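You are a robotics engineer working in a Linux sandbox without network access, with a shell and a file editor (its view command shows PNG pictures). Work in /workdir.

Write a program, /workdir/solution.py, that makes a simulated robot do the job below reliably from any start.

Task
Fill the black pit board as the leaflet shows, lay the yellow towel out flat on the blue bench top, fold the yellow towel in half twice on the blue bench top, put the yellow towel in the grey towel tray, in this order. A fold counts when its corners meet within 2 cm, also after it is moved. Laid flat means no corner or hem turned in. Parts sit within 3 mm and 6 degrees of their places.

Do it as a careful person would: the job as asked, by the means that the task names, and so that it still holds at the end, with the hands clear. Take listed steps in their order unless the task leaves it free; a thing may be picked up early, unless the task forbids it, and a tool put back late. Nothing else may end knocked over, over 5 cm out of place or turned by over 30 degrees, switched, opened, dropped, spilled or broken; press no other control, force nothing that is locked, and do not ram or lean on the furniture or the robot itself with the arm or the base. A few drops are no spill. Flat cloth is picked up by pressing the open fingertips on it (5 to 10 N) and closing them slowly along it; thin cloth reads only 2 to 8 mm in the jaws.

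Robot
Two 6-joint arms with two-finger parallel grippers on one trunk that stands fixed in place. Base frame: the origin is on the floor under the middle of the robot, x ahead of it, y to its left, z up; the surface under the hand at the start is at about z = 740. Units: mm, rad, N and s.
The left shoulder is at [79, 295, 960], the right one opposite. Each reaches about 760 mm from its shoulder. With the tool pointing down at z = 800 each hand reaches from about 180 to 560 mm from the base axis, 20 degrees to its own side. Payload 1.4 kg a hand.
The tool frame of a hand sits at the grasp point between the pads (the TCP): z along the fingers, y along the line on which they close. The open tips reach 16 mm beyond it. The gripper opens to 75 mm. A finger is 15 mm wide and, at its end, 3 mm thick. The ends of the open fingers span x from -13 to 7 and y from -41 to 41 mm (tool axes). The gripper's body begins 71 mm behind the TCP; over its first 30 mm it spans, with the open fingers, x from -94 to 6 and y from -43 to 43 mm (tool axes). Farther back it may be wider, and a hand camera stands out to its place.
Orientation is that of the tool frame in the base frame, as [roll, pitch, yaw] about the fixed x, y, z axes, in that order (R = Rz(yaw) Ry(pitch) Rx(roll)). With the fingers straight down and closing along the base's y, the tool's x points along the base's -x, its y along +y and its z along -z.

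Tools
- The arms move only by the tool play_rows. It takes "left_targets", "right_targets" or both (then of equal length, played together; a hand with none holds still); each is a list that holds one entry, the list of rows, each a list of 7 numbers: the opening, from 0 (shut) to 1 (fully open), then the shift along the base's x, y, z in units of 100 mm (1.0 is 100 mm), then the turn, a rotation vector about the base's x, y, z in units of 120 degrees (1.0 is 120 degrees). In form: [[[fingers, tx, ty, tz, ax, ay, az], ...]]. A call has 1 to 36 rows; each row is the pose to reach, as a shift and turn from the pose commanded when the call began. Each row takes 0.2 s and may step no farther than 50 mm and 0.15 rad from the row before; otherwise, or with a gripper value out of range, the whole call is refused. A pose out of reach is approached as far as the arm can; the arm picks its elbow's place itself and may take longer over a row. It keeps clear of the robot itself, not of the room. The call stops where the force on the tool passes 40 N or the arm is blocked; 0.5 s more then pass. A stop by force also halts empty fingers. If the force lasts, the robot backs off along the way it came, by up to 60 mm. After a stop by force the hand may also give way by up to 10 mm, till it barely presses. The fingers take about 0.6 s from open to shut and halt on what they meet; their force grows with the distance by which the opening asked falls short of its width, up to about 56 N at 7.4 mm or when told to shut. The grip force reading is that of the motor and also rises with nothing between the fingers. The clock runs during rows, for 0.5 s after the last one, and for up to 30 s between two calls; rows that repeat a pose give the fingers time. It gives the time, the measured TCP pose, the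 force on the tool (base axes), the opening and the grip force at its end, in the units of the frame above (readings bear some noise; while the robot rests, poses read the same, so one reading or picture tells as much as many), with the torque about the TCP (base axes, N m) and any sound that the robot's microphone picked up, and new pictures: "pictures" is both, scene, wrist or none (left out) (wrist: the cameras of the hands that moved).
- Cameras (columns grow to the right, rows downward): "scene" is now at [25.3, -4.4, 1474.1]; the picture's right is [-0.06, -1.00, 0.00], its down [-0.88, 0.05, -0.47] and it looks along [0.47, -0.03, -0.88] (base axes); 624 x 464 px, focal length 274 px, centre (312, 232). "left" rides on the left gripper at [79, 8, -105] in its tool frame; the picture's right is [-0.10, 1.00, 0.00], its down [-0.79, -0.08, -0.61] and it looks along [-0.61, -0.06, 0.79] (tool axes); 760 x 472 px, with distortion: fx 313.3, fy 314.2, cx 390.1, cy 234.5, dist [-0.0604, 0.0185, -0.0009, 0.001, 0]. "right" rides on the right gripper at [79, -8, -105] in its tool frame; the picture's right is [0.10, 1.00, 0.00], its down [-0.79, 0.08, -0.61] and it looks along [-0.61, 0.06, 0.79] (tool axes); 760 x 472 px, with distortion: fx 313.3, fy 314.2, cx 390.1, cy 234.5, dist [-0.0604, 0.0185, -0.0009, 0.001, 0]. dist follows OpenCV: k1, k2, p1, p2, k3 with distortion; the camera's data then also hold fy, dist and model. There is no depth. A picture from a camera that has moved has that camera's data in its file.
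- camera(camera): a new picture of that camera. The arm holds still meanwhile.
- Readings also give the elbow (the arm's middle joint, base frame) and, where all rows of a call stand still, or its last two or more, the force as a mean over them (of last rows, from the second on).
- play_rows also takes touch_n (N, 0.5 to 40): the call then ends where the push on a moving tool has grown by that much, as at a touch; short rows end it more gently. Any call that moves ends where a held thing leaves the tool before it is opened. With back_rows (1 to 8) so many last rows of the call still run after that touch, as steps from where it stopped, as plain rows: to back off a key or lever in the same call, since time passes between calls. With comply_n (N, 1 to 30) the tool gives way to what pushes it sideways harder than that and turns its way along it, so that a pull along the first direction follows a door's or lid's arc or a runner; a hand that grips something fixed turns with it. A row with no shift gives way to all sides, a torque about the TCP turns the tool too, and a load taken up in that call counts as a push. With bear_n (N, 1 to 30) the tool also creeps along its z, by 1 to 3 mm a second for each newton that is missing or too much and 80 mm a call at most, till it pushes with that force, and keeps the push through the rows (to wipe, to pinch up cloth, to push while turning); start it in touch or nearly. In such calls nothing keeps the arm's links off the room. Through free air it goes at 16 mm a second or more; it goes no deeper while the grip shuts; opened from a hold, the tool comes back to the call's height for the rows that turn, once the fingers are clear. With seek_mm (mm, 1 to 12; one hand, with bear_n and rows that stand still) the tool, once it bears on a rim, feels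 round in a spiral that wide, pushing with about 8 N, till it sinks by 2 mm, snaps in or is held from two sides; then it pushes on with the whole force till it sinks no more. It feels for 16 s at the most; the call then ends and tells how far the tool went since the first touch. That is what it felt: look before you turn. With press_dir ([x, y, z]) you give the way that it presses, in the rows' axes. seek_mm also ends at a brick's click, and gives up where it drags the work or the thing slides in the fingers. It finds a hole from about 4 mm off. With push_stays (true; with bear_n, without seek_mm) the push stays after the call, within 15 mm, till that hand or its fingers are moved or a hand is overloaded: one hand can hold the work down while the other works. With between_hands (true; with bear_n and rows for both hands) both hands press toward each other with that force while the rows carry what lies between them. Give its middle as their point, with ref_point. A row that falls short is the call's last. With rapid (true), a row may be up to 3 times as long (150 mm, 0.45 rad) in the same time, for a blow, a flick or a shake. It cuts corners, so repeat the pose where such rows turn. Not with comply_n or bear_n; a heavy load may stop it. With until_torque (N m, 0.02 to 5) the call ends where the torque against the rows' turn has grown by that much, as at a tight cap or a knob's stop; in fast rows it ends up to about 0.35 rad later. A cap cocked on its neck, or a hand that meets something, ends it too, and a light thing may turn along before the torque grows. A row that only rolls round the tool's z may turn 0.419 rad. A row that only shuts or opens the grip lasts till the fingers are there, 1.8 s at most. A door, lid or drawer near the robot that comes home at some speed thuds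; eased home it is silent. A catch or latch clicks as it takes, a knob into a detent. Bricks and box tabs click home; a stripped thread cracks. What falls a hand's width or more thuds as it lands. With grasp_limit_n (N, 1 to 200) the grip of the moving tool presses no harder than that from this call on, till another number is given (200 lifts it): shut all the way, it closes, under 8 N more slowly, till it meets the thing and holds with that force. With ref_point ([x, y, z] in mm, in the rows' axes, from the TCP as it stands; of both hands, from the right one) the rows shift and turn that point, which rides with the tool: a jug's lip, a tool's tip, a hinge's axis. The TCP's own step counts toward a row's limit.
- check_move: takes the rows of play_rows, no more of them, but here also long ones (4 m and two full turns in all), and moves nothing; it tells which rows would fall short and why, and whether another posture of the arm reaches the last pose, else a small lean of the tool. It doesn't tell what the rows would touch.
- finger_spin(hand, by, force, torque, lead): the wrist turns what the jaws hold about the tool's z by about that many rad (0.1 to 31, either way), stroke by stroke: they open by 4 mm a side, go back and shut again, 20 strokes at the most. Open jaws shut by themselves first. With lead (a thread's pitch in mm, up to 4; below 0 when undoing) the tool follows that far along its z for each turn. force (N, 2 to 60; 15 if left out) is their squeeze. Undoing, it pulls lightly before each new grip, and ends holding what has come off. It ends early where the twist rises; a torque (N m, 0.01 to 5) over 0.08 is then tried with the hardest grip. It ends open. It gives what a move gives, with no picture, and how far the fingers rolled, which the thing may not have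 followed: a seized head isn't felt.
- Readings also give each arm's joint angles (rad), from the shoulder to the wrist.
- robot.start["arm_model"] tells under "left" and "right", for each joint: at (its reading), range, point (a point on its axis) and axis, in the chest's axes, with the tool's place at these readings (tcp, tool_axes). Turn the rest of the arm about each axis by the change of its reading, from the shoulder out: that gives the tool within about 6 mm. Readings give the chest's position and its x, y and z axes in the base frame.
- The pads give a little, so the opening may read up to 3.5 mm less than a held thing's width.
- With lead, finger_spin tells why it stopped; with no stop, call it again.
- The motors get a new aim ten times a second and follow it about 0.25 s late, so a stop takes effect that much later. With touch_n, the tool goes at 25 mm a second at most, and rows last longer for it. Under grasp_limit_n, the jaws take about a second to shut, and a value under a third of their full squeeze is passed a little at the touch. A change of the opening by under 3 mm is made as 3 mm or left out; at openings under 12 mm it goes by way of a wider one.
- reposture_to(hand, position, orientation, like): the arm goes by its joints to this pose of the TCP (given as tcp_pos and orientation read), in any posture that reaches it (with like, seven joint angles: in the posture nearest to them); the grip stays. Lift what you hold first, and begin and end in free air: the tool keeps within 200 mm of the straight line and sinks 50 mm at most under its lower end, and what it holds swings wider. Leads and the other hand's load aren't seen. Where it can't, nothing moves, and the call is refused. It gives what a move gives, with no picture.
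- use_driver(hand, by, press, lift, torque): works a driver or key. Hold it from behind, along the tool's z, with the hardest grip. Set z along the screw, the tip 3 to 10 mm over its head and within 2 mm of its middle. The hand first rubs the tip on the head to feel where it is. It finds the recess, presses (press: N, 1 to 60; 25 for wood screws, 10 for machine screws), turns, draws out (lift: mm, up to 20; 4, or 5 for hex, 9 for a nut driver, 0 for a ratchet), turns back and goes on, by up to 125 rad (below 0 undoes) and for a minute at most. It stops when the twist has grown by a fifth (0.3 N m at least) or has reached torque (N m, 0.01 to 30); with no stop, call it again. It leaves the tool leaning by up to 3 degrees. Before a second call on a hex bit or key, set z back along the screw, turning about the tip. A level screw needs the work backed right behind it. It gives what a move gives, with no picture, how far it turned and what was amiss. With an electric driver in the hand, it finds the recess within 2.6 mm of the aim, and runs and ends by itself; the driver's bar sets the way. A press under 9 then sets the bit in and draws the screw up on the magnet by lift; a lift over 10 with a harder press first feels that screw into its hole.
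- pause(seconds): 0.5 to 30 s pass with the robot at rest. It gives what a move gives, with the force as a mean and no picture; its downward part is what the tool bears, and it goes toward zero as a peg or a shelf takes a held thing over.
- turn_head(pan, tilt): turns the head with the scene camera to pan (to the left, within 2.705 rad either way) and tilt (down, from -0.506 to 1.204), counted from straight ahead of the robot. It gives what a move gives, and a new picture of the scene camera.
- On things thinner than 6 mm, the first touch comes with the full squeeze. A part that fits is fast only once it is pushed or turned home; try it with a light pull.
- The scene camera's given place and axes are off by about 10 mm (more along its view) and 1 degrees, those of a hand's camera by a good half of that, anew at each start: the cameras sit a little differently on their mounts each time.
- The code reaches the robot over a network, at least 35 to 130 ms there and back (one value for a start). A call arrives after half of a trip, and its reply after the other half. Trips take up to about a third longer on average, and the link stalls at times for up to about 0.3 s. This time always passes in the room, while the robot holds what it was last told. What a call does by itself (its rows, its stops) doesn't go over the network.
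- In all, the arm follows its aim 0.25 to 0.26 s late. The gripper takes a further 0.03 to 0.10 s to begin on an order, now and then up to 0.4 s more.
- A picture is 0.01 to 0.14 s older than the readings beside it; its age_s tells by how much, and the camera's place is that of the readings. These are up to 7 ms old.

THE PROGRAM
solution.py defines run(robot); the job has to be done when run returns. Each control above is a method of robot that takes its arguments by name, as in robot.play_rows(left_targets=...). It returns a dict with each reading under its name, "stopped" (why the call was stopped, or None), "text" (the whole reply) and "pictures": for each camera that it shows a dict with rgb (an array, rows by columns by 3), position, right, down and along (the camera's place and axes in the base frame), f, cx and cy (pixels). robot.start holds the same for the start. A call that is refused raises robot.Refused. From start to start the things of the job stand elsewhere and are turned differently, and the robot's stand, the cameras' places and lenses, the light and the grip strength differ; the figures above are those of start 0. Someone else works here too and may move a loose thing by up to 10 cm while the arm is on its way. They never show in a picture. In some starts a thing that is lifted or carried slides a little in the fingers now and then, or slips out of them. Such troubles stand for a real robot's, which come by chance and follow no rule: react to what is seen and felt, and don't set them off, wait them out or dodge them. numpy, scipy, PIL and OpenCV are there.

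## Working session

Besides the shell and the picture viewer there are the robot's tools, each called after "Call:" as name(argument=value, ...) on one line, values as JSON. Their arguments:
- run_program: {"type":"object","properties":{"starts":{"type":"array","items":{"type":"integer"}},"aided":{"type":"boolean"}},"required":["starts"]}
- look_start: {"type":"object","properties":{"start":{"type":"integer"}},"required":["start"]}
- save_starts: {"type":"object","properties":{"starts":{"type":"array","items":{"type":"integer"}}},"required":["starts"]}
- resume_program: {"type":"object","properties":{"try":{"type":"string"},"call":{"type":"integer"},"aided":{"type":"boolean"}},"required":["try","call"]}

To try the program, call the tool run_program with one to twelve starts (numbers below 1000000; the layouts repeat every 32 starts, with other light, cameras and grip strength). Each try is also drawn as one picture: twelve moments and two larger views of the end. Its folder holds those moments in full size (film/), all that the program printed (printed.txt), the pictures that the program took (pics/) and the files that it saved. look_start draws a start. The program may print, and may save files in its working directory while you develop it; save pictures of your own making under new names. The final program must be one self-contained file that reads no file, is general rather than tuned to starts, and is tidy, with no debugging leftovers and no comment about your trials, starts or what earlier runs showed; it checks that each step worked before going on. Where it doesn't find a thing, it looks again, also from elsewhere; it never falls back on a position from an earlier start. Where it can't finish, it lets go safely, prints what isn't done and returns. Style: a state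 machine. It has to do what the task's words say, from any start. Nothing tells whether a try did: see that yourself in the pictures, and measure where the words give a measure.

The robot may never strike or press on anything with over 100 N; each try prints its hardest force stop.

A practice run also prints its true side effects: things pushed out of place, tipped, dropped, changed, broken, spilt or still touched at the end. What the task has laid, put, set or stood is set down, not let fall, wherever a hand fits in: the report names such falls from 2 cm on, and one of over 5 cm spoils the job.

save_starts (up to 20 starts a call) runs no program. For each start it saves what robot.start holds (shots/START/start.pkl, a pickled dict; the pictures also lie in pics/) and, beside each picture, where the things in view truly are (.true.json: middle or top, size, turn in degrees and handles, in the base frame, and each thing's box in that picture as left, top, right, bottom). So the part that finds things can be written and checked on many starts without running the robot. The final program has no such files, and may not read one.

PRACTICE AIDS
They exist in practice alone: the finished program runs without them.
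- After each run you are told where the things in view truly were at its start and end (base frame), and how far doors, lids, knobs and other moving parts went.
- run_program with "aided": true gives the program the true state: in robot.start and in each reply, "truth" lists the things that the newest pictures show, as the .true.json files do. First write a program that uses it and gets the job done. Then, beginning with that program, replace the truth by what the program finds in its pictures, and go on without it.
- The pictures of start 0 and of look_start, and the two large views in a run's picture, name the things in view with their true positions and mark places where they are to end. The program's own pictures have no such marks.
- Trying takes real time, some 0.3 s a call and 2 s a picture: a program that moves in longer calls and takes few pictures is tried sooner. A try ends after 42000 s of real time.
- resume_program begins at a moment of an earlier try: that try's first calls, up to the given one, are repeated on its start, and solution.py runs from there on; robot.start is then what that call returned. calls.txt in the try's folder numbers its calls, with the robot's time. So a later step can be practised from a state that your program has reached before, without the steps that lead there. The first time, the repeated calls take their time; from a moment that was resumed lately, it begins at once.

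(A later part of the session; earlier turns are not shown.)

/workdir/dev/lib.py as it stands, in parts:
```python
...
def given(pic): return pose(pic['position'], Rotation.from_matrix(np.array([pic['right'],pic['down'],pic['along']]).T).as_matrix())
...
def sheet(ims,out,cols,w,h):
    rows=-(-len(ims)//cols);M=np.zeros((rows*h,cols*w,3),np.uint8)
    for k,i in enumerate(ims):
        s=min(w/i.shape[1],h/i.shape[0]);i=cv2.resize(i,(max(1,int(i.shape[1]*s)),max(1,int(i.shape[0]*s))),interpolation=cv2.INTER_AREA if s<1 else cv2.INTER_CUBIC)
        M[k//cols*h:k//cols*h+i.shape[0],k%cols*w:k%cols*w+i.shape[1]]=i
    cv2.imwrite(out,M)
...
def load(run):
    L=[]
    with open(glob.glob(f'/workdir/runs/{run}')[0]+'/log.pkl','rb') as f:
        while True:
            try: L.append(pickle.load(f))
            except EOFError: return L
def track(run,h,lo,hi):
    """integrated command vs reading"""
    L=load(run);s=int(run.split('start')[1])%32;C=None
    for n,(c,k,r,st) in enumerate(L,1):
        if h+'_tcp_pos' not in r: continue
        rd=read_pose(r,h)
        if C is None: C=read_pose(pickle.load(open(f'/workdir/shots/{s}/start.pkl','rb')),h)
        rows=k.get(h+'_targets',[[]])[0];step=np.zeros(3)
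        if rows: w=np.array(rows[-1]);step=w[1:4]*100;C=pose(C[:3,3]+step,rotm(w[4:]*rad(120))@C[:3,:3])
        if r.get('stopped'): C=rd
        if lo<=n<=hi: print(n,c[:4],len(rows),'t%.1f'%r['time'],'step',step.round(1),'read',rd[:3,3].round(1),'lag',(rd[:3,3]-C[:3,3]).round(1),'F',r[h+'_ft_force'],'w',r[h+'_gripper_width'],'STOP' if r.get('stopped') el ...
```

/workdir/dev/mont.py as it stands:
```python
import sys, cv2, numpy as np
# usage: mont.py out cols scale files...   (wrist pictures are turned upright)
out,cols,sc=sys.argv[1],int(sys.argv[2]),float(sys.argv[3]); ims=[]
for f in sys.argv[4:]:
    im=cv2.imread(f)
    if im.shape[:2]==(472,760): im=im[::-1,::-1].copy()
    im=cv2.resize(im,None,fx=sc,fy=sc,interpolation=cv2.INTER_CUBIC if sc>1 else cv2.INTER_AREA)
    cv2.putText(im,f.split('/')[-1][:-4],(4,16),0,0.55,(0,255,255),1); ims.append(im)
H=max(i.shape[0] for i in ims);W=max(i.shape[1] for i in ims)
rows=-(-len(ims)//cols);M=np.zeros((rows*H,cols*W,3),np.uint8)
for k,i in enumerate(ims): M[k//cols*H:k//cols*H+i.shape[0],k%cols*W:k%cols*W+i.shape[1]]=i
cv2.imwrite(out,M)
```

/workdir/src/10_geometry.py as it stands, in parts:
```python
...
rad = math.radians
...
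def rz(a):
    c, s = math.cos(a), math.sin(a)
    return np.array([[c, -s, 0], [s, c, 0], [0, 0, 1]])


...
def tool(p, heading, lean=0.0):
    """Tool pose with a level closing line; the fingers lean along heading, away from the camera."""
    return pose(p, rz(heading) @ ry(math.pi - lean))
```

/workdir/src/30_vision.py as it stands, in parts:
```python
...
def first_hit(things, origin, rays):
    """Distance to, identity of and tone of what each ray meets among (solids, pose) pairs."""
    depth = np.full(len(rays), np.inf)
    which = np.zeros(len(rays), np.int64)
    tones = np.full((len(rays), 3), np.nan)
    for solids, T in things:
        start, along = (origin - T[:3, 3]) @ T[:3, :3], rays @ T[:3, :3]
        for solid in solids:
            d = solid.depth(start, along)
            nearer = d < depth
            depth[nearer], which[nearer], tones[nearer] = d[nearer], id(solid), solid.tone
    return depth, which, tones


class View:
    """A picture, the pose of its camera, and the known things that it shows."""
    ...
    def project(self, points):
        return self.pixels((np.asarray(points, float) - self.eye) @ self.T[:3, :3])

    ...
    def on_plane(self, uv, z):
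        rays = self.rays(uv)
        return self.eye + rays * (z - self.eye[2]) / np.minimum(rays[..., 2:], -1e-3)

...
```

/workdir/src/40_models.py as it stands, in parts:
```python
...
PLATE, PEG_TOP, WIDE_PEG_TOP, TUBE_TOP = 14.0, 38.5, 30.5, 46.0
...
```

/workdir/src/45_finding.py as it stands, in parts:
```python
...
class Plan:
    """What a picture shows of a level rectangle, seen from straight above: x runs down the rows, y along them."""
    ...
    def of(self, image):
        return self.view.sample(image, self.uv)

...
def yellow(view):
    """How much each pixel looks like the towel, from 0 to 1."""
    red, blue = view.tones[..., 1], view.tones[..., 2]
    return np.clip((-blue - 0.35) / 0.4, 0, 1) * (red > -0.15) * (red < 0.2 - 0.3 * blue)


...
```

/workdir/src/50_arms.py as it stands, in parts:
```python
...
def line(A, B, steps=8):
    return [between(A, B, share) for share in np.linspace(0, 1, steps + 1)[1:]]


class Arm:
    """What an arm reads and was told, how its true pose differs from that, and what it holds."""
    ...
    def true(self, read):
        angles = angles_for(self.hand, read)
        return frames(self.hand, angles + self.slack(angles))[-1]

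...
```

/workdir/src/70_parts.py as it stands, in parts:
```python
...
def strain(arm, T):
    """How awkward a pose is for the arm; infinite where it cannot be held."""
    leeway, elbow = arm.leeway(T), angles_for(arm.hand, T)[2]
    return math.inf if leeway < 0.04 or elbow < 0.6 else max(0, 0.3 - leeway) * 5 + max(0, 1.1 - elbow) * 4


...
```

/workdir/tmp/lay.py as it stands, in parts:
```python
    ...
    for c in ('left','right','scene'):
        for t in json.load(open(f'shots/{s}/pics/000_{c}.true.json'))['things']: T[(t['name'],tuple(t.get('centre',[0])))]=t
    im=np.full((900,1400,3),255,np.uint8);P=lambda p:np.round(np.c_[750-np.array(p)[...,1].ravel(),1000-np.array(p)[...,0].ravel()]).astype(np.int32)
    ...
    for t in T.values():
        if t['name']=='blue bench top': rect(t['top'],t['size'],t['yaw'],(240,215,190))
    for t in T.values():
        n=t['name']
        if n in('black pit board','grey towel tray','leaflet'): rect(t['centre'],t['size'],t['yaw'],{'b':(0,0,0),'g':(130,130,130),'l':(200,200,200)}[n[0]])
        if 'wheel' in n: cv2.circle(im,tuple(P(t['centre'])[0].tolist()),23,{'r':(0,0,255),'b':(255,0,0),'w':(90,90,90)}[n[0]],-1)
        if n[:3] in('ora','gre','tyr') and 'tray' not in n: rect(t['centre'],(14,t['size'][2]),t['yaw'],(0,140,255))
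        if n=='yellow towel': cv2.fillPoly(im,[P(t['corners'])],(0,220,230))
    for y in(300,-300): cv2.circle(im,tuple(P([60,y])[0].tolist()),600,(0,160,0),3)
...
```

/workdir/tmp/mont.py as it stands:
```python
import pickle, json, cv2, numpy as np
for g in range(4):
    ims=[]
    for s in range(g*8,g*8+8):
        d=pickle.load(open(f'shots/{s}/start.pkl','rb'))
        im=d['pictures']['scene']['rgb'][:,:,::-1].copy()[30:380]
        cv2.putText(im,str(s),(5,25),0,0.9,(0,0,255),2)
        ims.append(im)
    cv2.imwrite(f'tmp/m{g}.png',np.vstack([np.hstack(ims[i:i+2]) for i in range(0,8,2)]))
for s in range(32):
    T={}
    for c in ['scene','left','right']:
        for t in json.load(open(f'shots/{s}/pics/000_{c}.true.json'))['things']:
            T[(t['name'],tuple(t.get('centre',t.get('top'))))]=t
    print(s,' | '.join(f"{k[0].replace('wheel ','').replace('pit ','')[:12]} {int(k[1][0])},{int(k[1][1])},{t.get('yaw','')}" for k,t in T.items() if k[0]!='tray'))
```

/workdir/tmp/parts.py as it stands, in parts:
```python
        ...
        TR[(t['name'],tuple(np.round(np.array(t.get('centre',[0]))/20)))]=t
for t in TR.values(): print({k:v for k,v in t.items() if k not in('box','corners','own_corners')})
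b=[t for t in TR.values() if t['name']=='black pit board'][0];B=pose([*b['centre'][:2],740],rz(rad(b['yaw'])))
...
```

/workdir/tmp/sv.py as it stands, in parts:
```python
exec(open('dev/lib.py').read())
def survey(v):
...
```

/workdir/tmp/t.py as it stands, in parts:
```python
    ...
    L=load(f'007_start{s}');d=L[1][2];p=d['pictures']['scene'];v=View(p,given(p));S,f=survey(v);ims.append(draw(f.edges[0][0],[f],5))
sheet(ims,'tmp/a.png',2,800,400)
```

```bash
cd /workdir; cat > tmp/place.py <<'P'
exec(open('dev/lib.py').read())
ims=[];ALL={}
for s in range(32):
    T={}
    for c in ('left','right','scene'):
        for t in json.load(open(f'shots/{s}/pics/000_{c}.true.json'))['things']: T[t['name']]=t
    ALL[s]=T
    im=np.full((900,1400,3),255,np.uint8);P=lambda p:np.round(np.c_[750-np.array(p)[...,1].ravel(),1000-np.array(p)[...,0].ravel()]).astype(np.int32)
    def rect(im,c,sz,yaw,col,th=-1):
        q=P(np.array(c[:2])+np.array([[i*sz[0]/2,j*sz[1]/2] for i,j in((-1,-1),(1,-1),(1,1),(-1,1))])@rz(rad(yaw))[:2,:2].T)
        cv2.fillPoly(im,[q],col) if th<0 else cv2.polylines(im,[q],True,col,th)
    free=np.zeros((900,1400),np.uint8);t=T['blue bench top'];rect(im,t['top'],t['size'],t['yaw'],(240,215,190));rect(free,t['top'],t['size'],t['yaw'],1)
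    free[1000-175:]=0
    for n in('black pit board','grey towel tray','leaflet'):
        if n not in T: print('no',n,s);continue
        t=T[n];rect(im,t['centre'],t['size'],t['yaw'],{'b':(0,0,0),'g':(130,130,130),'l':(200,200,200)}[n[0]]);rect(free,t['centre'],t['size'],t['yaw'],0)
    t=T['yellow towel'];cv2.fillPoly(im,[P(t['corners'])],(0,220,230))
    for k,c in enumerate(t['own_corners']): cv2.putText(im,str(k),tuple((P(c)[0]+[-12,12]).tolist()),0,1.3,(0,0,200),4)
    # largest square with all corners within reach
    f4=cv2.resize(free,None,fx=.25,fy=.25,interpolation=cv2.INTER_NEAREST).astype(np.float32);best=None
    X,Y=1000-4*np.arange(225)[:,None]+0*np.arange(350),750-4*np.arange(350)[None]+0*np.arange(225)[:,None]
    for size in range(360,200,-10):
      for yaw in (0,10,-10,20,-20,30,-30,40,-40):
        k=np.zeros((141,141),np.float32);q=np.array([[i*size/8,j*size/8] for i,j in((-1,-1),(1,-1),(1,1),(-1,1))])@rz(rad(yaw))[:2,:2].T
        cv2.fillPoly(k,[np.round(70-q[:,::-1]).astype(np.int32)],1)
        ok=cv2.filter2D(1-f4,-1,k,borderType=cv2.BORDER_REPLICATE)<.5
        far=np.max([np.minimum(np.hypot(X+a-60,Y+b-300),np.hypot(X+a-60,Y+b+300)) for a,b in q*4*280/size],0)
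        ok&=(far<620)&(abs(Y)<330)
        if ok.any():
            c=np.where(ok,abs(Y)+X*.5+abs(yaw),1e9);i=np.unravel_index(c.argmin(),c.shape)
            if best is None or c[i]<best[0]: best=(c[i],size,yaw,X[i],Y[i])
      if best: break
    print(s,best and best[1:],'front',T['blue bench top']['top'][0]-350,end=' | ' if s%2==0 else '\n')
    if best: rect(im,best[3:],(290,290),best[2],(0,0,255),4)
    for y in(300,-300): cv2.circle(im,tuple(P([60,y])[0].tolist()),600,(0,160,0),3)
    cv2.line(im,(0,835),(1400,835),(0,0,0),3);cv2.putText(im,str(s),(1200,100),0,3,(0,0,0),6);ims.append(im[100:])
pickle.dump(ALL,open('tmp/all.pkl','wb'))
sheet(ims,'tmp/a.png',5,350,200)
P
python tmp/place.py | sed 's/np.int64//g'
```

```text
Traceback (most recent call last):
  File "/workdir/tmp/place.py", line 12, in <module>
    free=np.zeros((900,1400),np.uint8);t=T['blue bench top'];rect(im,t['top'],t['size'],t['yaw'],(240,215,190));rect(free,t['top'],t['size'],t['yaw'],1)
                                         ~^^^^^^^^^^^^^^^^^^
KeyError: 'blue bench top'
```

View /workdir/tmp/a.png

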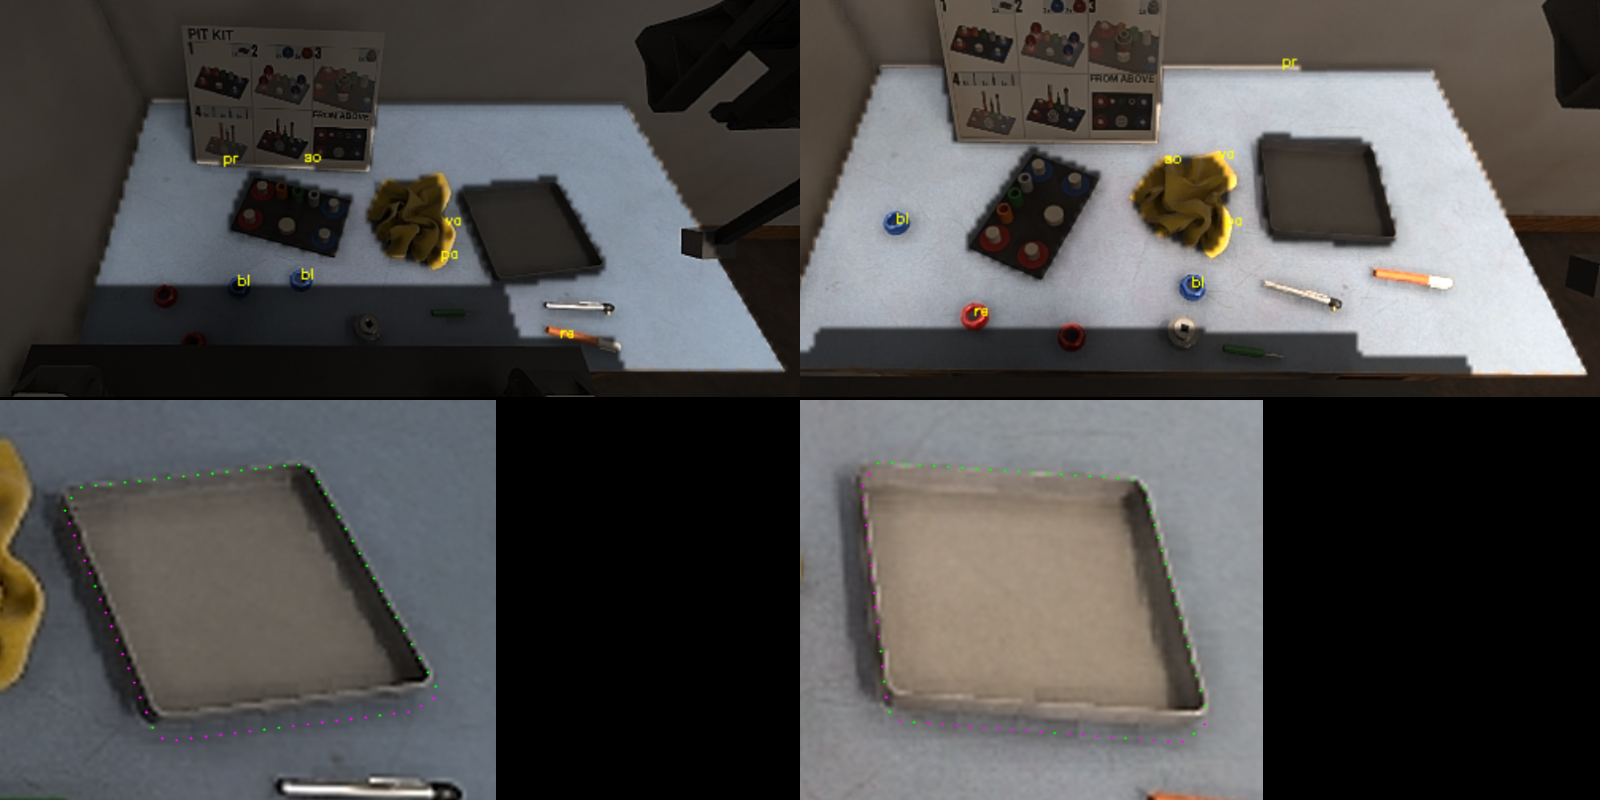

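```bash
cd /workdir; python - <<'P'
import json
for s in range(32):
    T={}
    for c in ('left','right','scene'):
        for t in json.load(open(f'shots/{s}/pics/000_{c}.true.json'))['things']: T[t['name']]=t
    m=[n for n in ('blue bench top','black pit board','grey towel tray','leaflet','yellow towel') if n not in T]
    if m: print(s,m)
P
sed -i "s/t=T\['blue bench top'\];/t=T.setdefault('blue bench top',dict(top=[570,0,740],size=[700,1300],yaw=0));/" tmp/place.py; python tmp/place.py | sed 's/np.int64//g'
```

```text
0 ['blue bench top']
1 ['blue bench top', 'leaflet']
2 ['leaflet']
3 ['leaflet']
4 ['leaflet']
5 ['leaflet']
6 ['blue bench top', 'leaflet']
8 ['leaflet']
9 ['grey towel tray', 'leaflet']
10 ['blue bench top', 'leaflet']
12 ['leaflet']
13 ['grey towel tray', 'leaflet']
14 ['leaflet']
15 ['leaflet']
16 ['leaflet']
17 ['leaflet']
18 ['leaflet']
20 ['grey towel tray', 'leaflet']
21 ['leaflet']
22 ['leaflet']
24 ['leaflet']
25 ['leaflet']
26 ['blue bench top', 'leaflet']
27 ['leaflet']
28 ['leaflet']
29 ['grey towel tray', 'leaflet']
30 ['blue bench top', 'leaflet']
31 ['leaflet']
0 (270, 0, (356), (22)) front 220 | no leaflet 1
1 (340, 0, (388), (42)) front 220
no leaflet 2
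2 (290, -30, (408), (-166)) front 198.0 | no leaflet 3
3 (320, 0, (368), (62)) front 198.0
no leaflet 4
4 (360, -10, (468), (-42)) front 248.0 | no leaflet 5
5 (340, 0, (476), (-38)) front 298.0
no leaflet 6
6 (360, 0, (400), (22)) front 220 | 7 (260, 0, (336), (2)) front 198.0
no leaflet 8
8 (340, 0, (376), (-50)) front 198.0 | no grey towel tray 9
no leaflet 9
9 (360, 0, (440), (2)) front 248.0
no leaflet 10
10 (360, 0, (400), (-46)) front 220 | 11 (360, 0, (356), (-38)) front 148.0
no leaflet 12
12 (300, 0, (412), (10)) front 248.0 | no grey towel tray 13
no leaflet 13
13 (360, 0, (440), (-198)) front 248.0
no leaflet 14
14 (300, 0, (412), (-58)) front 248.0 | no leaflet 15
15 (360, 0, (388), (-54)) front 198.0
no leaflet 16
16 (330, 0, (472), (-110)) front 298.0 | no leaflet 17
17 (290, 10, (376), (326)) front 198.0
no leaflet 18
18 (360, 0, (440), (-70)) front 248.0 | 19 (330, 0, (340), (22)) front 148.0
no grey towel tray 20
no leaflet 20
20 (360, 0, (488), (2)) front 298.0 | no leaflet 21
21 (320, 0, (368), (6)) front 198.0
no leaflet 22
22 (270, -10, (364), (26)) front 198.0 | 23 (350, -20, (432), (34)) front 198.0
no leaflet 24
24 (360, 0, (440), (174)) front 248.0 | no leaflet 25
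25 (260, 0, (304), (22)) front 148.0
no leaflet 26
26 (340, -10, (500), (326)) front 220 | no leaflet 27
27 (360, 0, (440), (202)) front 248.0
no leaflet 28
28 (360, 0, (388), (-170)) front 198.0 | no grey towel tray 29
no leaflet 29
29 (360, 0, (388), (-174)) front 198.0
no leaflet 30
30 (350, 0, (396), (118)) front 220 | no leaflet 31
31 (340, 0, (428), (-102)) front 248.0
```

View /workdir/tmp/a.png

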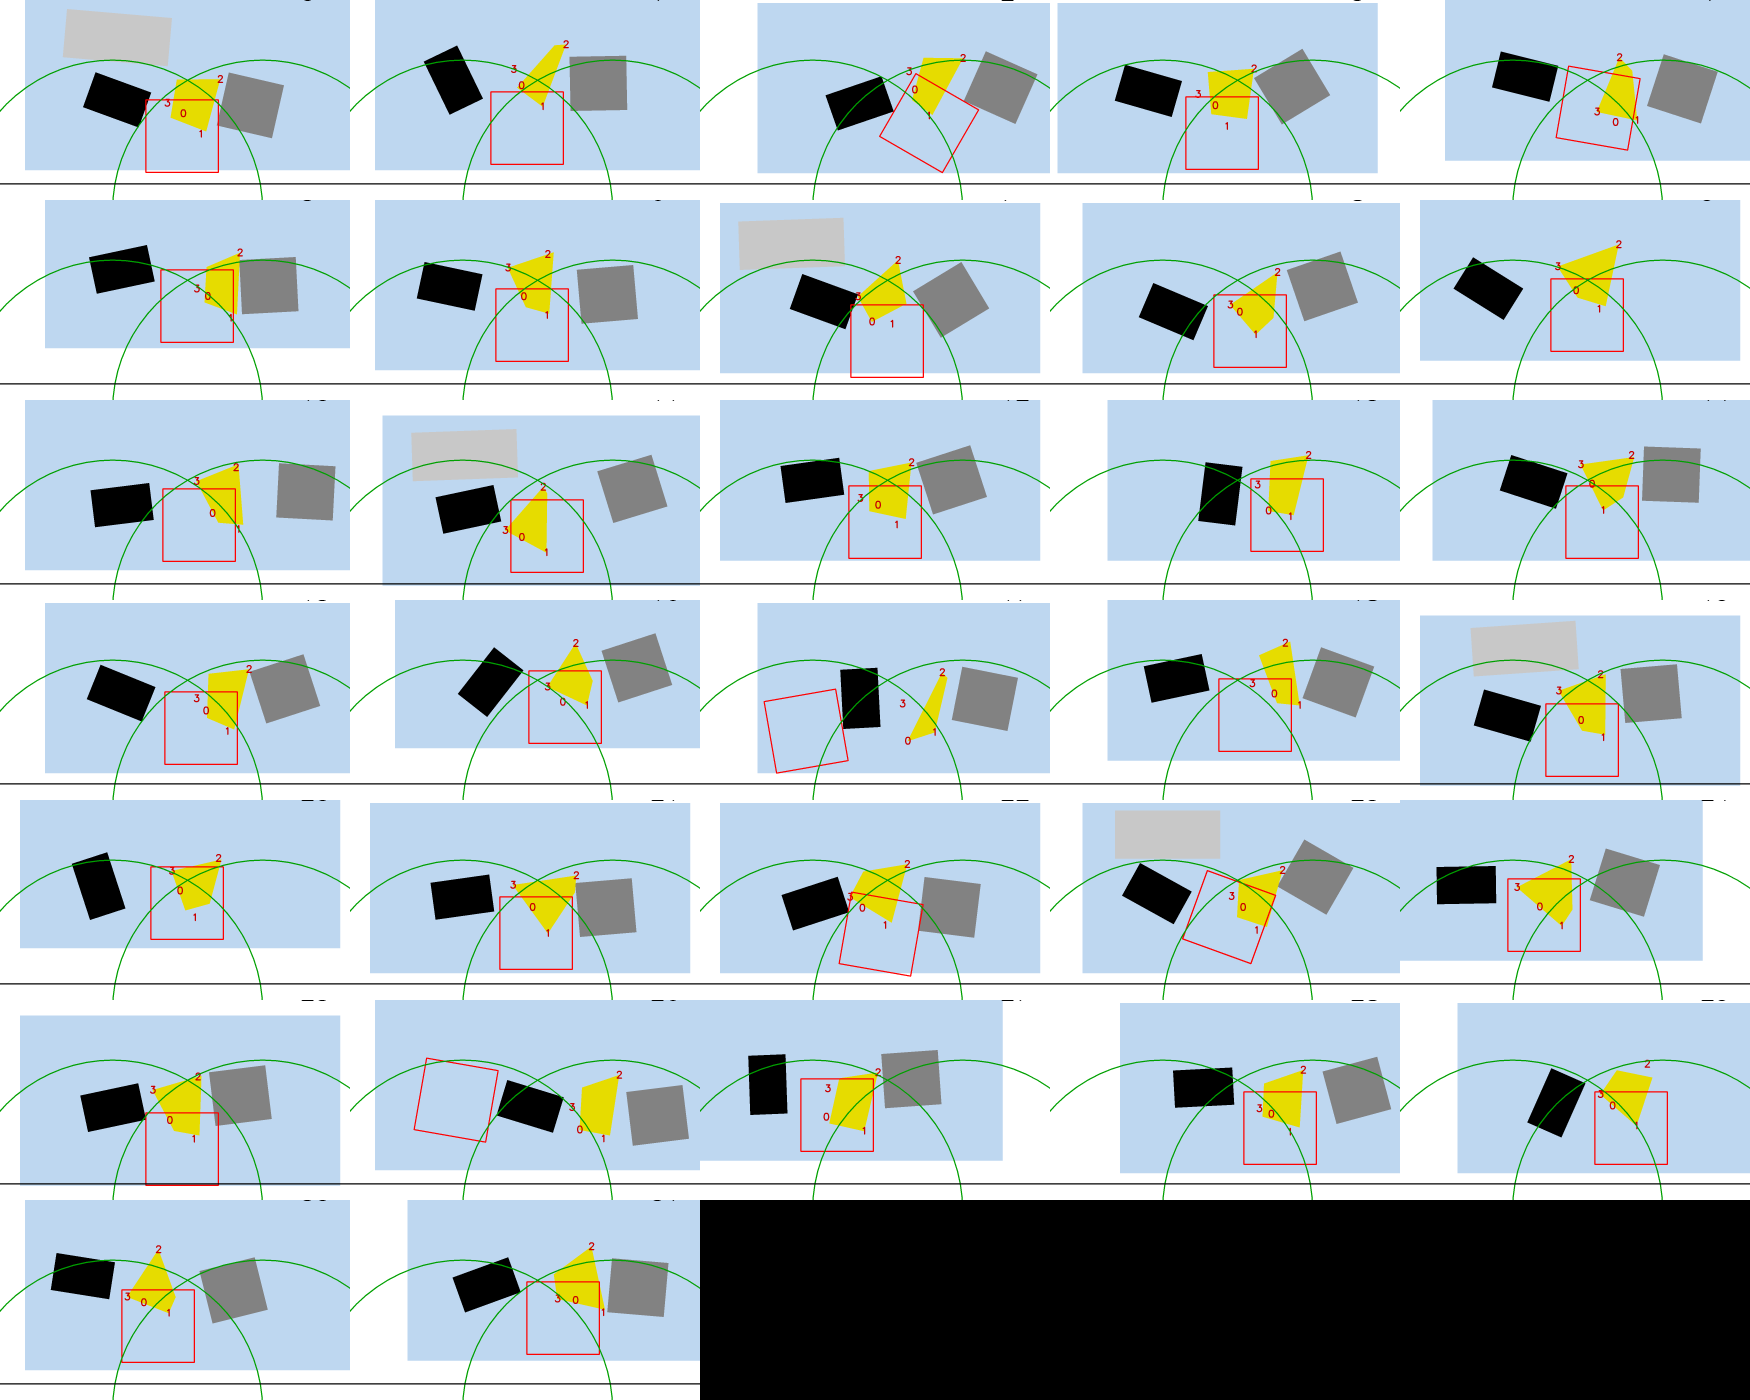

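```bash
cd /workdir
cat dev/ex1.py dev/ex2.py | cut -c1-200; ls runs/004_start1 runs/006_start0 runs/006_start0/pics
```

```text
D=math.radians
def run(robot):
    A=Arms(robot)
    T={t['name']:t for t in robot.start['truth']} if isinstance(robot.start['truth'],list) else robot.start['truth']
    print(T)
    A.go('right',[250,-450,950],tool(D(-20),0),hold=2)
    A.go('left',[560,400,930],tool(D(0),D(55)),hold=2,pictures='both')
    A.go('left',[640,480,960],tool(D(0),D(60)),hold=2,pictures='wrist')
    A.go('left',[640,330,960],tool(D(0),D(60)),hold=2,pictures='wrist')
    A.go('left',[660,480,900],tool(D(0),D(60)),hold=2,pictures='wrist')
    A.go('left',[660,360,900],tool(D(0),D(60)),hold=2,pictures='wrist')
    A.go('left',[530,340,850],tool(D(0),D(10)),hold=2,pictures='wrist')
    A.go('left',[590,340,840],tool(D(0),D(25)),hold=2,pictures='wrist')
    A.go('left',[400,370,900],tool(D(0),D(0)),hold=2,pictures='wrist')
    A.go('left',[370,360,800],tool(D(0),D(0)),hold=2,pictures='wrist')
    A.go('left',[400,250,820],tool(D(0),D(0)),hold=2,pictures='wrist')
    A.go('right',[400,-210,800],tool(D(0),D(0)),hold=2,pictures='wrist')
    A.go('right',[350,-70,800],tool(D(0),D(0)),hold=2,pictures='wrist')
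    A.go('right',[380,-50,900],tool(D(70),D(35)),hold=2,pictures='none')
    A.go('left',[380,200,900],tool(D(0),D(0)),hold=2,pictures='none')
    A.go('right',[380,-20,900],tool(D(75),D(45)),hold=2,pictures='both')
    print(A.last['text'])
    A.save()
D=math.radians
def run(robot):
    import os
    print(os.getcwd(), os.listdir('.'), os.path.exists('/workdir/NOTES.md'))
    A=Arms(robot)
    T={t['name']:t for t in robot.start['truth']}
    b=np.array(T['black pit board']['centre'])
    rng=np.random.default_rng(1)
    park={'left':([150,560,960],tool(D(60))),'right':([150,-560,960],tool(D(-60)))}
    for h,o in (('left','right'),('right','left')):
        A.go(o,*park[o])
        for g in (0,0.5,1):
            A.go(h,[350,150*SIDE[h],900],tool(0),grip=g,hold=5,pictures='wrist')
        az=math.atan2(b[1]-base(h)[1],b[0]-60)
        n=0
        for k in range(5000):
            R=tool(az+D(rng.uniform(-70,70)),D(rng.uniform(-15,35)))@rx(D(rng.uniform(-15,15)))
            view=R@(ry(D(rng.uniform(8,20)))@np.array([-0.61,0,0.79]))
            p=b-view*rng.uniform(210,330)-R@[79,0,-105]
            if p[2]<830 or margin(h,p,R)<0.1 or (p+R@[-94,0,-71])[0]>620 or p[0]>620: continue
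            if min(margin(h,*x) for x in A.path(h,p,R))<0.02: continue
            A.go(h,p,R,hold=1,pictures='wrist'); n+=1
            if n==24: break
        A.go(h,[300,250*SIDE[h],930],tool(0))
    A.go('right',*park['right'],pictures='scene')
    A.save()
runs/004_start1:
calls.txt
film
film.png
log.pkl
pics
printed.txt
solution.py

runs/006_start0:
calls.txt
film
film.png
log.pkl
log.txt
pics
printed.txt
solution.py

runs/006_start0/pics:
000_left.json
000_left.png
000_right.json
000_right.png
000_scene.json
000_scene.png
002_scene.json
002_scene.png
003_right.json
003_right.png
004_right.json
004_right.png
005_right.json
005_right.png
013_right.json
013_right.png
014_scene.json
014_scene.png
015_right.json
015_right.png
015_scene.json
015_scene.png
016_left.json
016_left.png
016_scene.json
016_scene.png
017_scene.json
017_scene.png
018_left.json
018_left.png
```

```bash
cd /workdir; cat dev/ex3.py | cut -c1-220; cut -c1-200 runs/006_start0/log.txt; python dev/mont.py tmp/a.png 3 0.75 runs/006_start0/pics/{004_right,013_right,015_right,016_left,018_left,017_scene}.png
```

```text
def towel(d):
    return [t for t in d['truth'] if t['name']=='yellow towel'][0]
def run(robot):
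    A=Arms(robot)
    A.go('left',[300,400,930],tool(D(20)))
    d=A.go('right',[250,-480,930],tool(D(-40)),pictures='scene')
    t=towel(d); say(t)
    c=np.array(t['own_corners'][1]); m=np.array(t['centre']); u=(m-c)[:2]; u/=np.linalg.norm(u)
    p=c[:2]+u*18; R=tool(math.atan2(u[1],u[0]),D(10))
    A.go('right',[*p,850],R,hold=1,pictures='wrist')
    A.go('right',[*p,775],R,grip=0.7,hold=1,pictures='wrist')
    d=A.go('right',[*p,735],R,step=5,touch_n=5,pictures='wrist'); say(d['text'][-400:])
    A.cmd['right']=A.pose('right')
    q=A.cmd['right'][0]
    for g in (0.55,0.4,0.25,0.1,0): A.go('right',q-[0,0,3],R,grip=g)
    A.go('right',q+[0,0,60],R,step=15,pictures='wrist')
    A.go('right',[400,0,950],tool(D(40),D(30)),step=25,pictures='scene')
    A.go('right',[400,0,1150],tool(D(40),D(70)),step=25,hold=3,pictures='both')
    A.go('left',[380,200,900],tool(D(-50),D(50)),hold=2,pictures='both')
    say(towel(A.last))
    A.go('right',[400,0,1220],tool(D(40),D(80)),step=25,hold=3,pictures='scene')
    say(towel(A.last)); robot.camera(camera='left')
    A.save()
4 left t 1.6 cmd [300 400 930] err [-1.5  0.4  0.2] [ 0.1 -0.3  0.1] F [0.0, 0.5, 0.7] w 75.0
12 right t 4.3 cmd [ 250 -480  930] err [-1.4  1.3 -0.2] [-0.2  0.2  0.2] F [-1.2, 1.2, -0.2] w 75.0
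12 {'name': 'yellow towel', 'centre': [476.0, -14.0, 760.0], 'corners': [[375.0, -74.0, 758.0], [583.0, -130.0, 743.0], [582.0, 43.0, 759.0], [430.0, 68.0, 752.0]], 'top_z': 804.0, 'own_corners': [[44
21 right t 7.5 cmd [381.  -47.1 850. ] err [-0.6  0.1  1.1] [ 0.2 -0.  -0.2] F [-1.9, -1.5, 0.2] w 75.0
30 right t 8.7 cmd [381.  -47.1 775. ] err [1.1 1.2 2.3] [ 0.3 -0.1 -0.3] F [0.9, 1.5, -0.1] w 52.9
52 STOP stopped in row 7 (right hand): the force on the tool changed by as much as was asked; the commanded pose now lies on the row's line, as far along as the tool got
52 right t 10.6 cmd [381.  -47.1 735. ] err [ 3.3  3.2 28.7] [ 0.2 -1.1  0. ] F [-1.1, -0.6, -0.6] w 52.0
52 .318]
right_elbow: [219.9, -176.1, 1151.0]
right joints allow a turn about the tool's z of: [1.745, -2.443]
chest position: [-0.0, -0.0, 959.9]
chest axes: [[1.0, 0.0, 0.0], [0.0, 1.0, 0.0], [0.0, 0.0, 1.0]]
head pan, tilt: [-0.061, 1.08]
stopped in row 7 (right hand): the force on the tool changed by as much as was asked; the commanded pose now lies on the row's line, as far along as the tool got
67 right t 11.9 cmd [384.3 -43.9 760.7] err [1.  0.  1.5] [ 0.  -0.5  0.1] F [-0.8, -0.1, 2.5] w 42.1
80 right t 12.8 cmd [384.3 -43.9 760.7] err [ 1.2 -0.1  1.5] [ 0.  -0.4 -0. ] F [0.0, 0.3, 2.1] w 27.6
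97 right t 14.0 cmd [384.3 -43.9 760.7] err [ 1.4 -0.1  1.4] [ 0.  -0.4 -0. ] F [-0.8, 0.3, 2.2] w 17.0
119 right t 15.4 cmd [384.3 -43.9 760.7] err [2.  0.3 1.8] [ 0.4 -0.6 -0. ] F [0.0, 0.0, 2.8] w 9.4
135 right t 16.3 cmd [384.3 -43.9 760.7] err [2.6 1.5 3.2] [ 0.4 -0.4  0.1] F [-0.2, 0.3, 1.7] w 5.3
162 right t 17.9 cmd [384.3 -43.9 823.7] err [-2.5 -2.2 -8.1] [-0.4  0.7  0.1] F [-0.2, -0.2, -0.8] w 5.1
196 right t 20.2 cmd [400   0 950] err [-1.7 -4.  -9.1] [-0.5  1.  -0.9] F [0.7, 0.1, 0.0] w 3.9
235 right t 23.0 cmd [ 400    0 1150] err [ -0.1  -1.6 -10.4] [-1.   1.5 -0.3] F [-0.3, 0.1, -1.6] w 3.9
276 left t 26.4 cmd [380 200 900] err [-1.   2.1  0.5] [-0.2 -0.1  0.4] F [-0.1, 0.5, 0.3] w 75.0
276 {'name': 'yellow towel', 'centre': [425.0, 29.0, 1112.0], 'corners': [[349.0, 44.0, 1025.0], [439.0, -39.0, 1130.0], [520.0, -10.0, 1019.0], [461.0, 99.0, 1036.0]], 'top_z': 1208.0, 'own_corners':
303 right t 28.1 cmd [ 400    0 1220] err [ -0.1  -0.8 -13.1] [-1.   1.6 -0.1] F [0.1, 0.2, -0.5] w 3.9
303 {'name': 'yellow towel', 'centre': [422.0, 29.0, 1185.0], 'corners': [[353.0, 47.0, 1093.0], [437.0, -39.0, 1200.0], [511.0, -16.0, 1094.0], [461.0, 104.0, 1116.0]], 'top_z': 1275.0, 'own_corners'
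```

View /workdir/tmp/a.png

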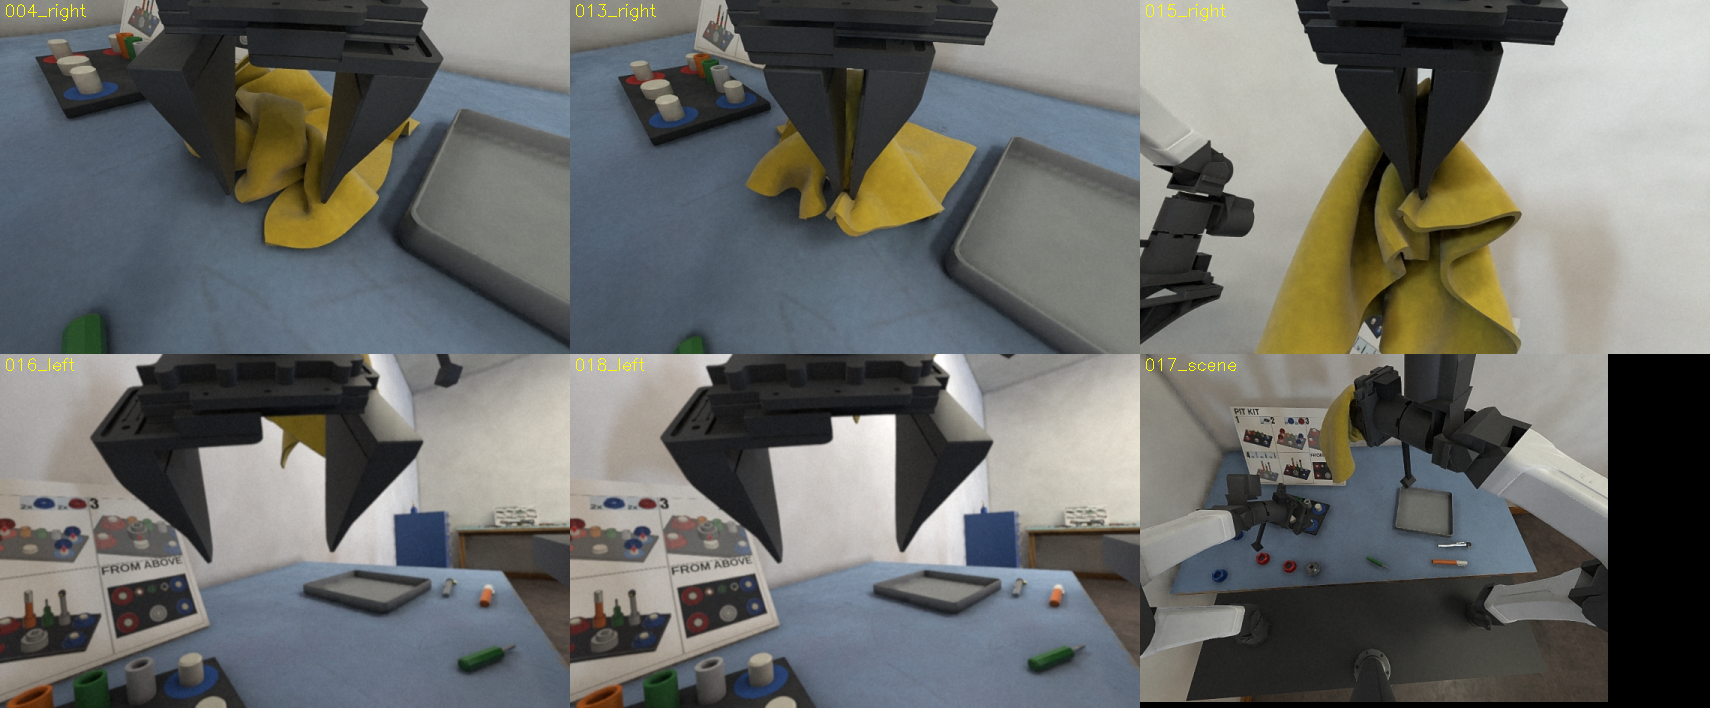

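```bash
cd /workdir; cat > tmp/heaps.py <<'P'
exec(open('dev/lib.py').read())
ims=[]
for s in range(32):
    st=pickle.load(open(f'shots/{s}/start.pkl','rb'));best=None
    for c in ('left','right','scene'):
        tt=[t for t in json.load(open(f'shots/{s}/pics/000_{c}.true.json'))['things'] if t['name']=='yellow towel']
        if not tt: continue
        t=tt[0];p=st['pictures'][c];v=View(p,given(p));n=(yellow(v)>.5).sum()
        if best is None or n>best[0]: best=(n,v,t,c)
    n,v,t,c=best;m=np.array(t['centre'])
    P=Plan(v,m-170,m+170,750,1.25);im=P.of(v.rgb)[::-1,::-1,::-1].astype(np.uint8).copy()
    for k,q in enumerate(t['own_corners']):
        q=v.on_plane(v.project(q),750);u=(m+170-q)[:2]/1.25
        cv2.putText(im,str(k),(int(u[1])-4,int(u[0])+5),0,.5,(0,0,255),1)
    cv2.putText(im,f'{s}{c[0]}',(2,15),0,.5,(255,255,255),1);ims.append(im)
sheet(ims,'tmp/a.png',8,230,230)
P
python tmp/heaps.py
```

```text
(no output)
```

View /workdir/tmp/a.png

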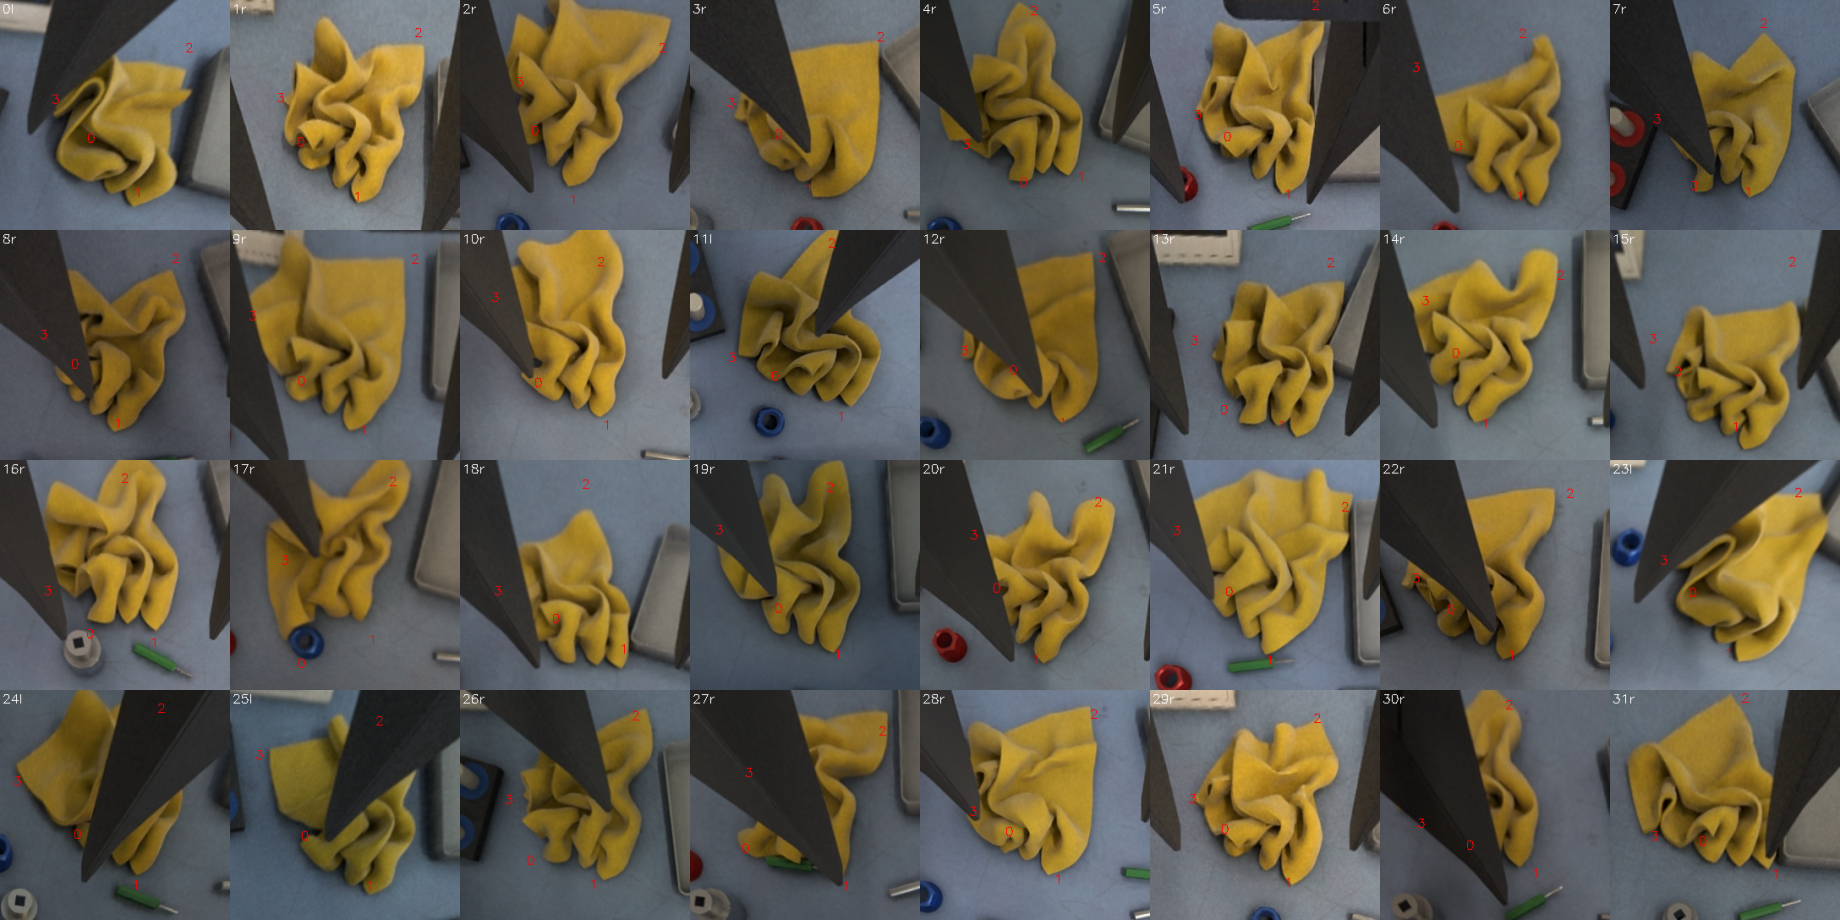

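```bash
cd /workdir; cat > tmp/room.py <<'P'
exec(open('dev/lib.py').read())
for s in range(32):
    T={}
    for c in ('left','right','scene'):
        for t in json.load(open(f'shots/{s}/pics/000_{c}.true.json'))['things']: T[(t['name'],tuple(t.get('centre',[0])))]=t
    pts=[];n=0
    for t in T.values():
        nm=t['name']
        if 'centre' not in t or nm in('yellow towel',): continue
        sz=t['size'][:2] if nm in('black pit board','grey towel tray','leaflet') or 'wheel' in nm else (14,t['size'][2]);n+=nm!='leaflet'
        g=np.mgrid[-.5:.51:.1,-.5:.51:.1].reshape(2,-1).T*sz
        pts.append(g@rz(rad(t['yaw']))[:2,:2].T+t['centre'][:2])
    pts=np.vstack(pts);best=[]
    for y in range(-150,151,10):
        q=pts[abs(pts[:,1]-y)<165];near=q[q[:,0]<450][:,0].max(initial=200);far=q[q[:,0]>=450][:,0].min(initial=700)
        best.append((round(far-near),y,round(near),round(far)))
    if max(best)[0]>290: print(s,n,max(best))
P
python tmp/room.py
```

```text
1 10 (331, 40, 369, 700)
10 10 (364, -150, 336, 700)
11 10 (294, -80, 297, 591)
20 9 (337, -80, 363, 700)
```

```bash
cd /workdir; cat > tmp/reach.py <<'P'
exec(open('dev/lib.py').read())
st=pickle.load(open('shots/0/start.pkl','rb'));A=Arm('left',st)
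for z in (756,900,1060):
  for hd in (0,-45,-90,45):
    print('z',z,'hd',hd,end=': ')
    for p in ((230,130),(350,130),(500,130),(640,130),(350,-20),(500,-20),(350,-150)):
        ok=[l for l in range(-50,91,5) if strain(A,tool([*p,z],rad(hd),rad(l)))<1.5]
        print(p,(ok[0],ok[-1]) if ok else None,end=' ')
    print()
P
python tmp/reach.py; python - <<'P'
import pickle
A=pickle.load(open('/workdir/tmp/all.pkl','rb'))
for s in (1,10,11): print(A[s]['yellow towel']['own_corners'],A[s]['black pit board']['centre'],A[s]['grey towel tray']['centre'])
P
```

```text
z 756 hd 0: (230, 130) (-50, 85) (350, 130) (-35, 65) (500, 130) (0, 75) (640, 130) (35, 90) (350, -20) (-15, 80) (500, -20) (20, 85) (350, -150) (20, 90) 
z 756 hd -45: (230, 130) (-50, 40) (350, 130) (-30, 60) (500, 130) (0, 75) (640, 130) (35, 90) (350, -20) (-10, 70) (500, -20) (20, 80) (350, -150) (15, 80) 
z 756 hd -90: (230, 130) (-50, 85) (350, 130) (-50, 85) (500, 130) (-15, 85) (640, 130) None (350, -20) (-15, 80) (500, -20) (25, 90) (350, -150) (15, 85) 
z 756 hd 45: (230, 130) (-50, 40) (350, 130) (-50, 65) (500, 130) (-10, 85) (640, 130) (65, 90) (350, -20) (-50, 50) (500, -20) None (350, -150) None 
z 900 hd 0: (230, 130) (-40, 85) (350, 130) (-20, 85) (500, 130) (10, 90) (640, 130) (40, 90) (350, -20) (0, 90) (500, -20) (30, 90) (350, -150) (35, 90) 
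z 900 hd -45: (230, 130) (-30, 60) (350, 130) (-15, 80) (500, 130) (10, 90) (640, 130) (45, 90) (350, -20) (5, 85) (500, -20) (25, 90) (350, -150) (25, 90) 
z 900 hd -90: (230, 130) (-40, 85) (350, 130) (-30, 85) (500, 130) (10, 85) (640, 130) None (350, -20) (0, 90) (500, -20) (35, 90) (350, -150) (25, 90) 
z 900 hd 45: (230, 130) (-50, 40) (350, 130) (-45, 65) (500, 130) (10, 85) (640, 130) (70, 90) (350, -20) (-50, 45) (500, -20) None (350, -150) None 
z 1060 hd 0: (230, 130) (15, 85) (350, 130) (15, 90) (500, 130) (35, 90) (640, 130) (60, 90) (350, -20) (35, 90) (500, -20) (50, 90) (350, -150) (65, 90) 
z 1060 hd -45: (230, 130) (10, 90) (350, 130) (15, 90) (500, 130) (35, 90) (640, 130) (60, 90) (350, -20) (25, 90) (500, -20) (45, 90) (350, -150) (45, 90) 
z 1060 hd -90: (230, 130) (15, 85) (350, 130) (25, 85) (500, 130) (75, 85) (640, 130) None (350, -20) (30, 90) (500, -20) (65, 90) (350, -150) (50, 90) 
z 1060 hd 45: (230, 130) None (350, 130) None (500, 130) (65, 85) (640, 130) (85, 90) (350, -20) None (500, -20) None (350, -150) None 
[[558.0, 65.0, 743.0], [474.0, -20.0, 743.0], [722.0, -113.0, 743.0], [623.0, 96.0, 744.0]] [580.0, 337.0, 763.0] [567.0, -243.0, 752.0]
[[447.0, -99.0, 743.0], [383.0, -203.0, 743.0], [630.0, -193.0, 743.0], [575.0, -35.0, 745.0]] [480.0, 262.0, 763.0] [533.0, -473.0, 752.0]
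[[351.0, 64.0, 743.0], [290.0, -35.0, 743.0], [552.0, -22.0, 743.0], [379.0, 130.0, 744.0]] [463.0, 277.0, 763.0] [545.0, -379.0, 752.0]
```

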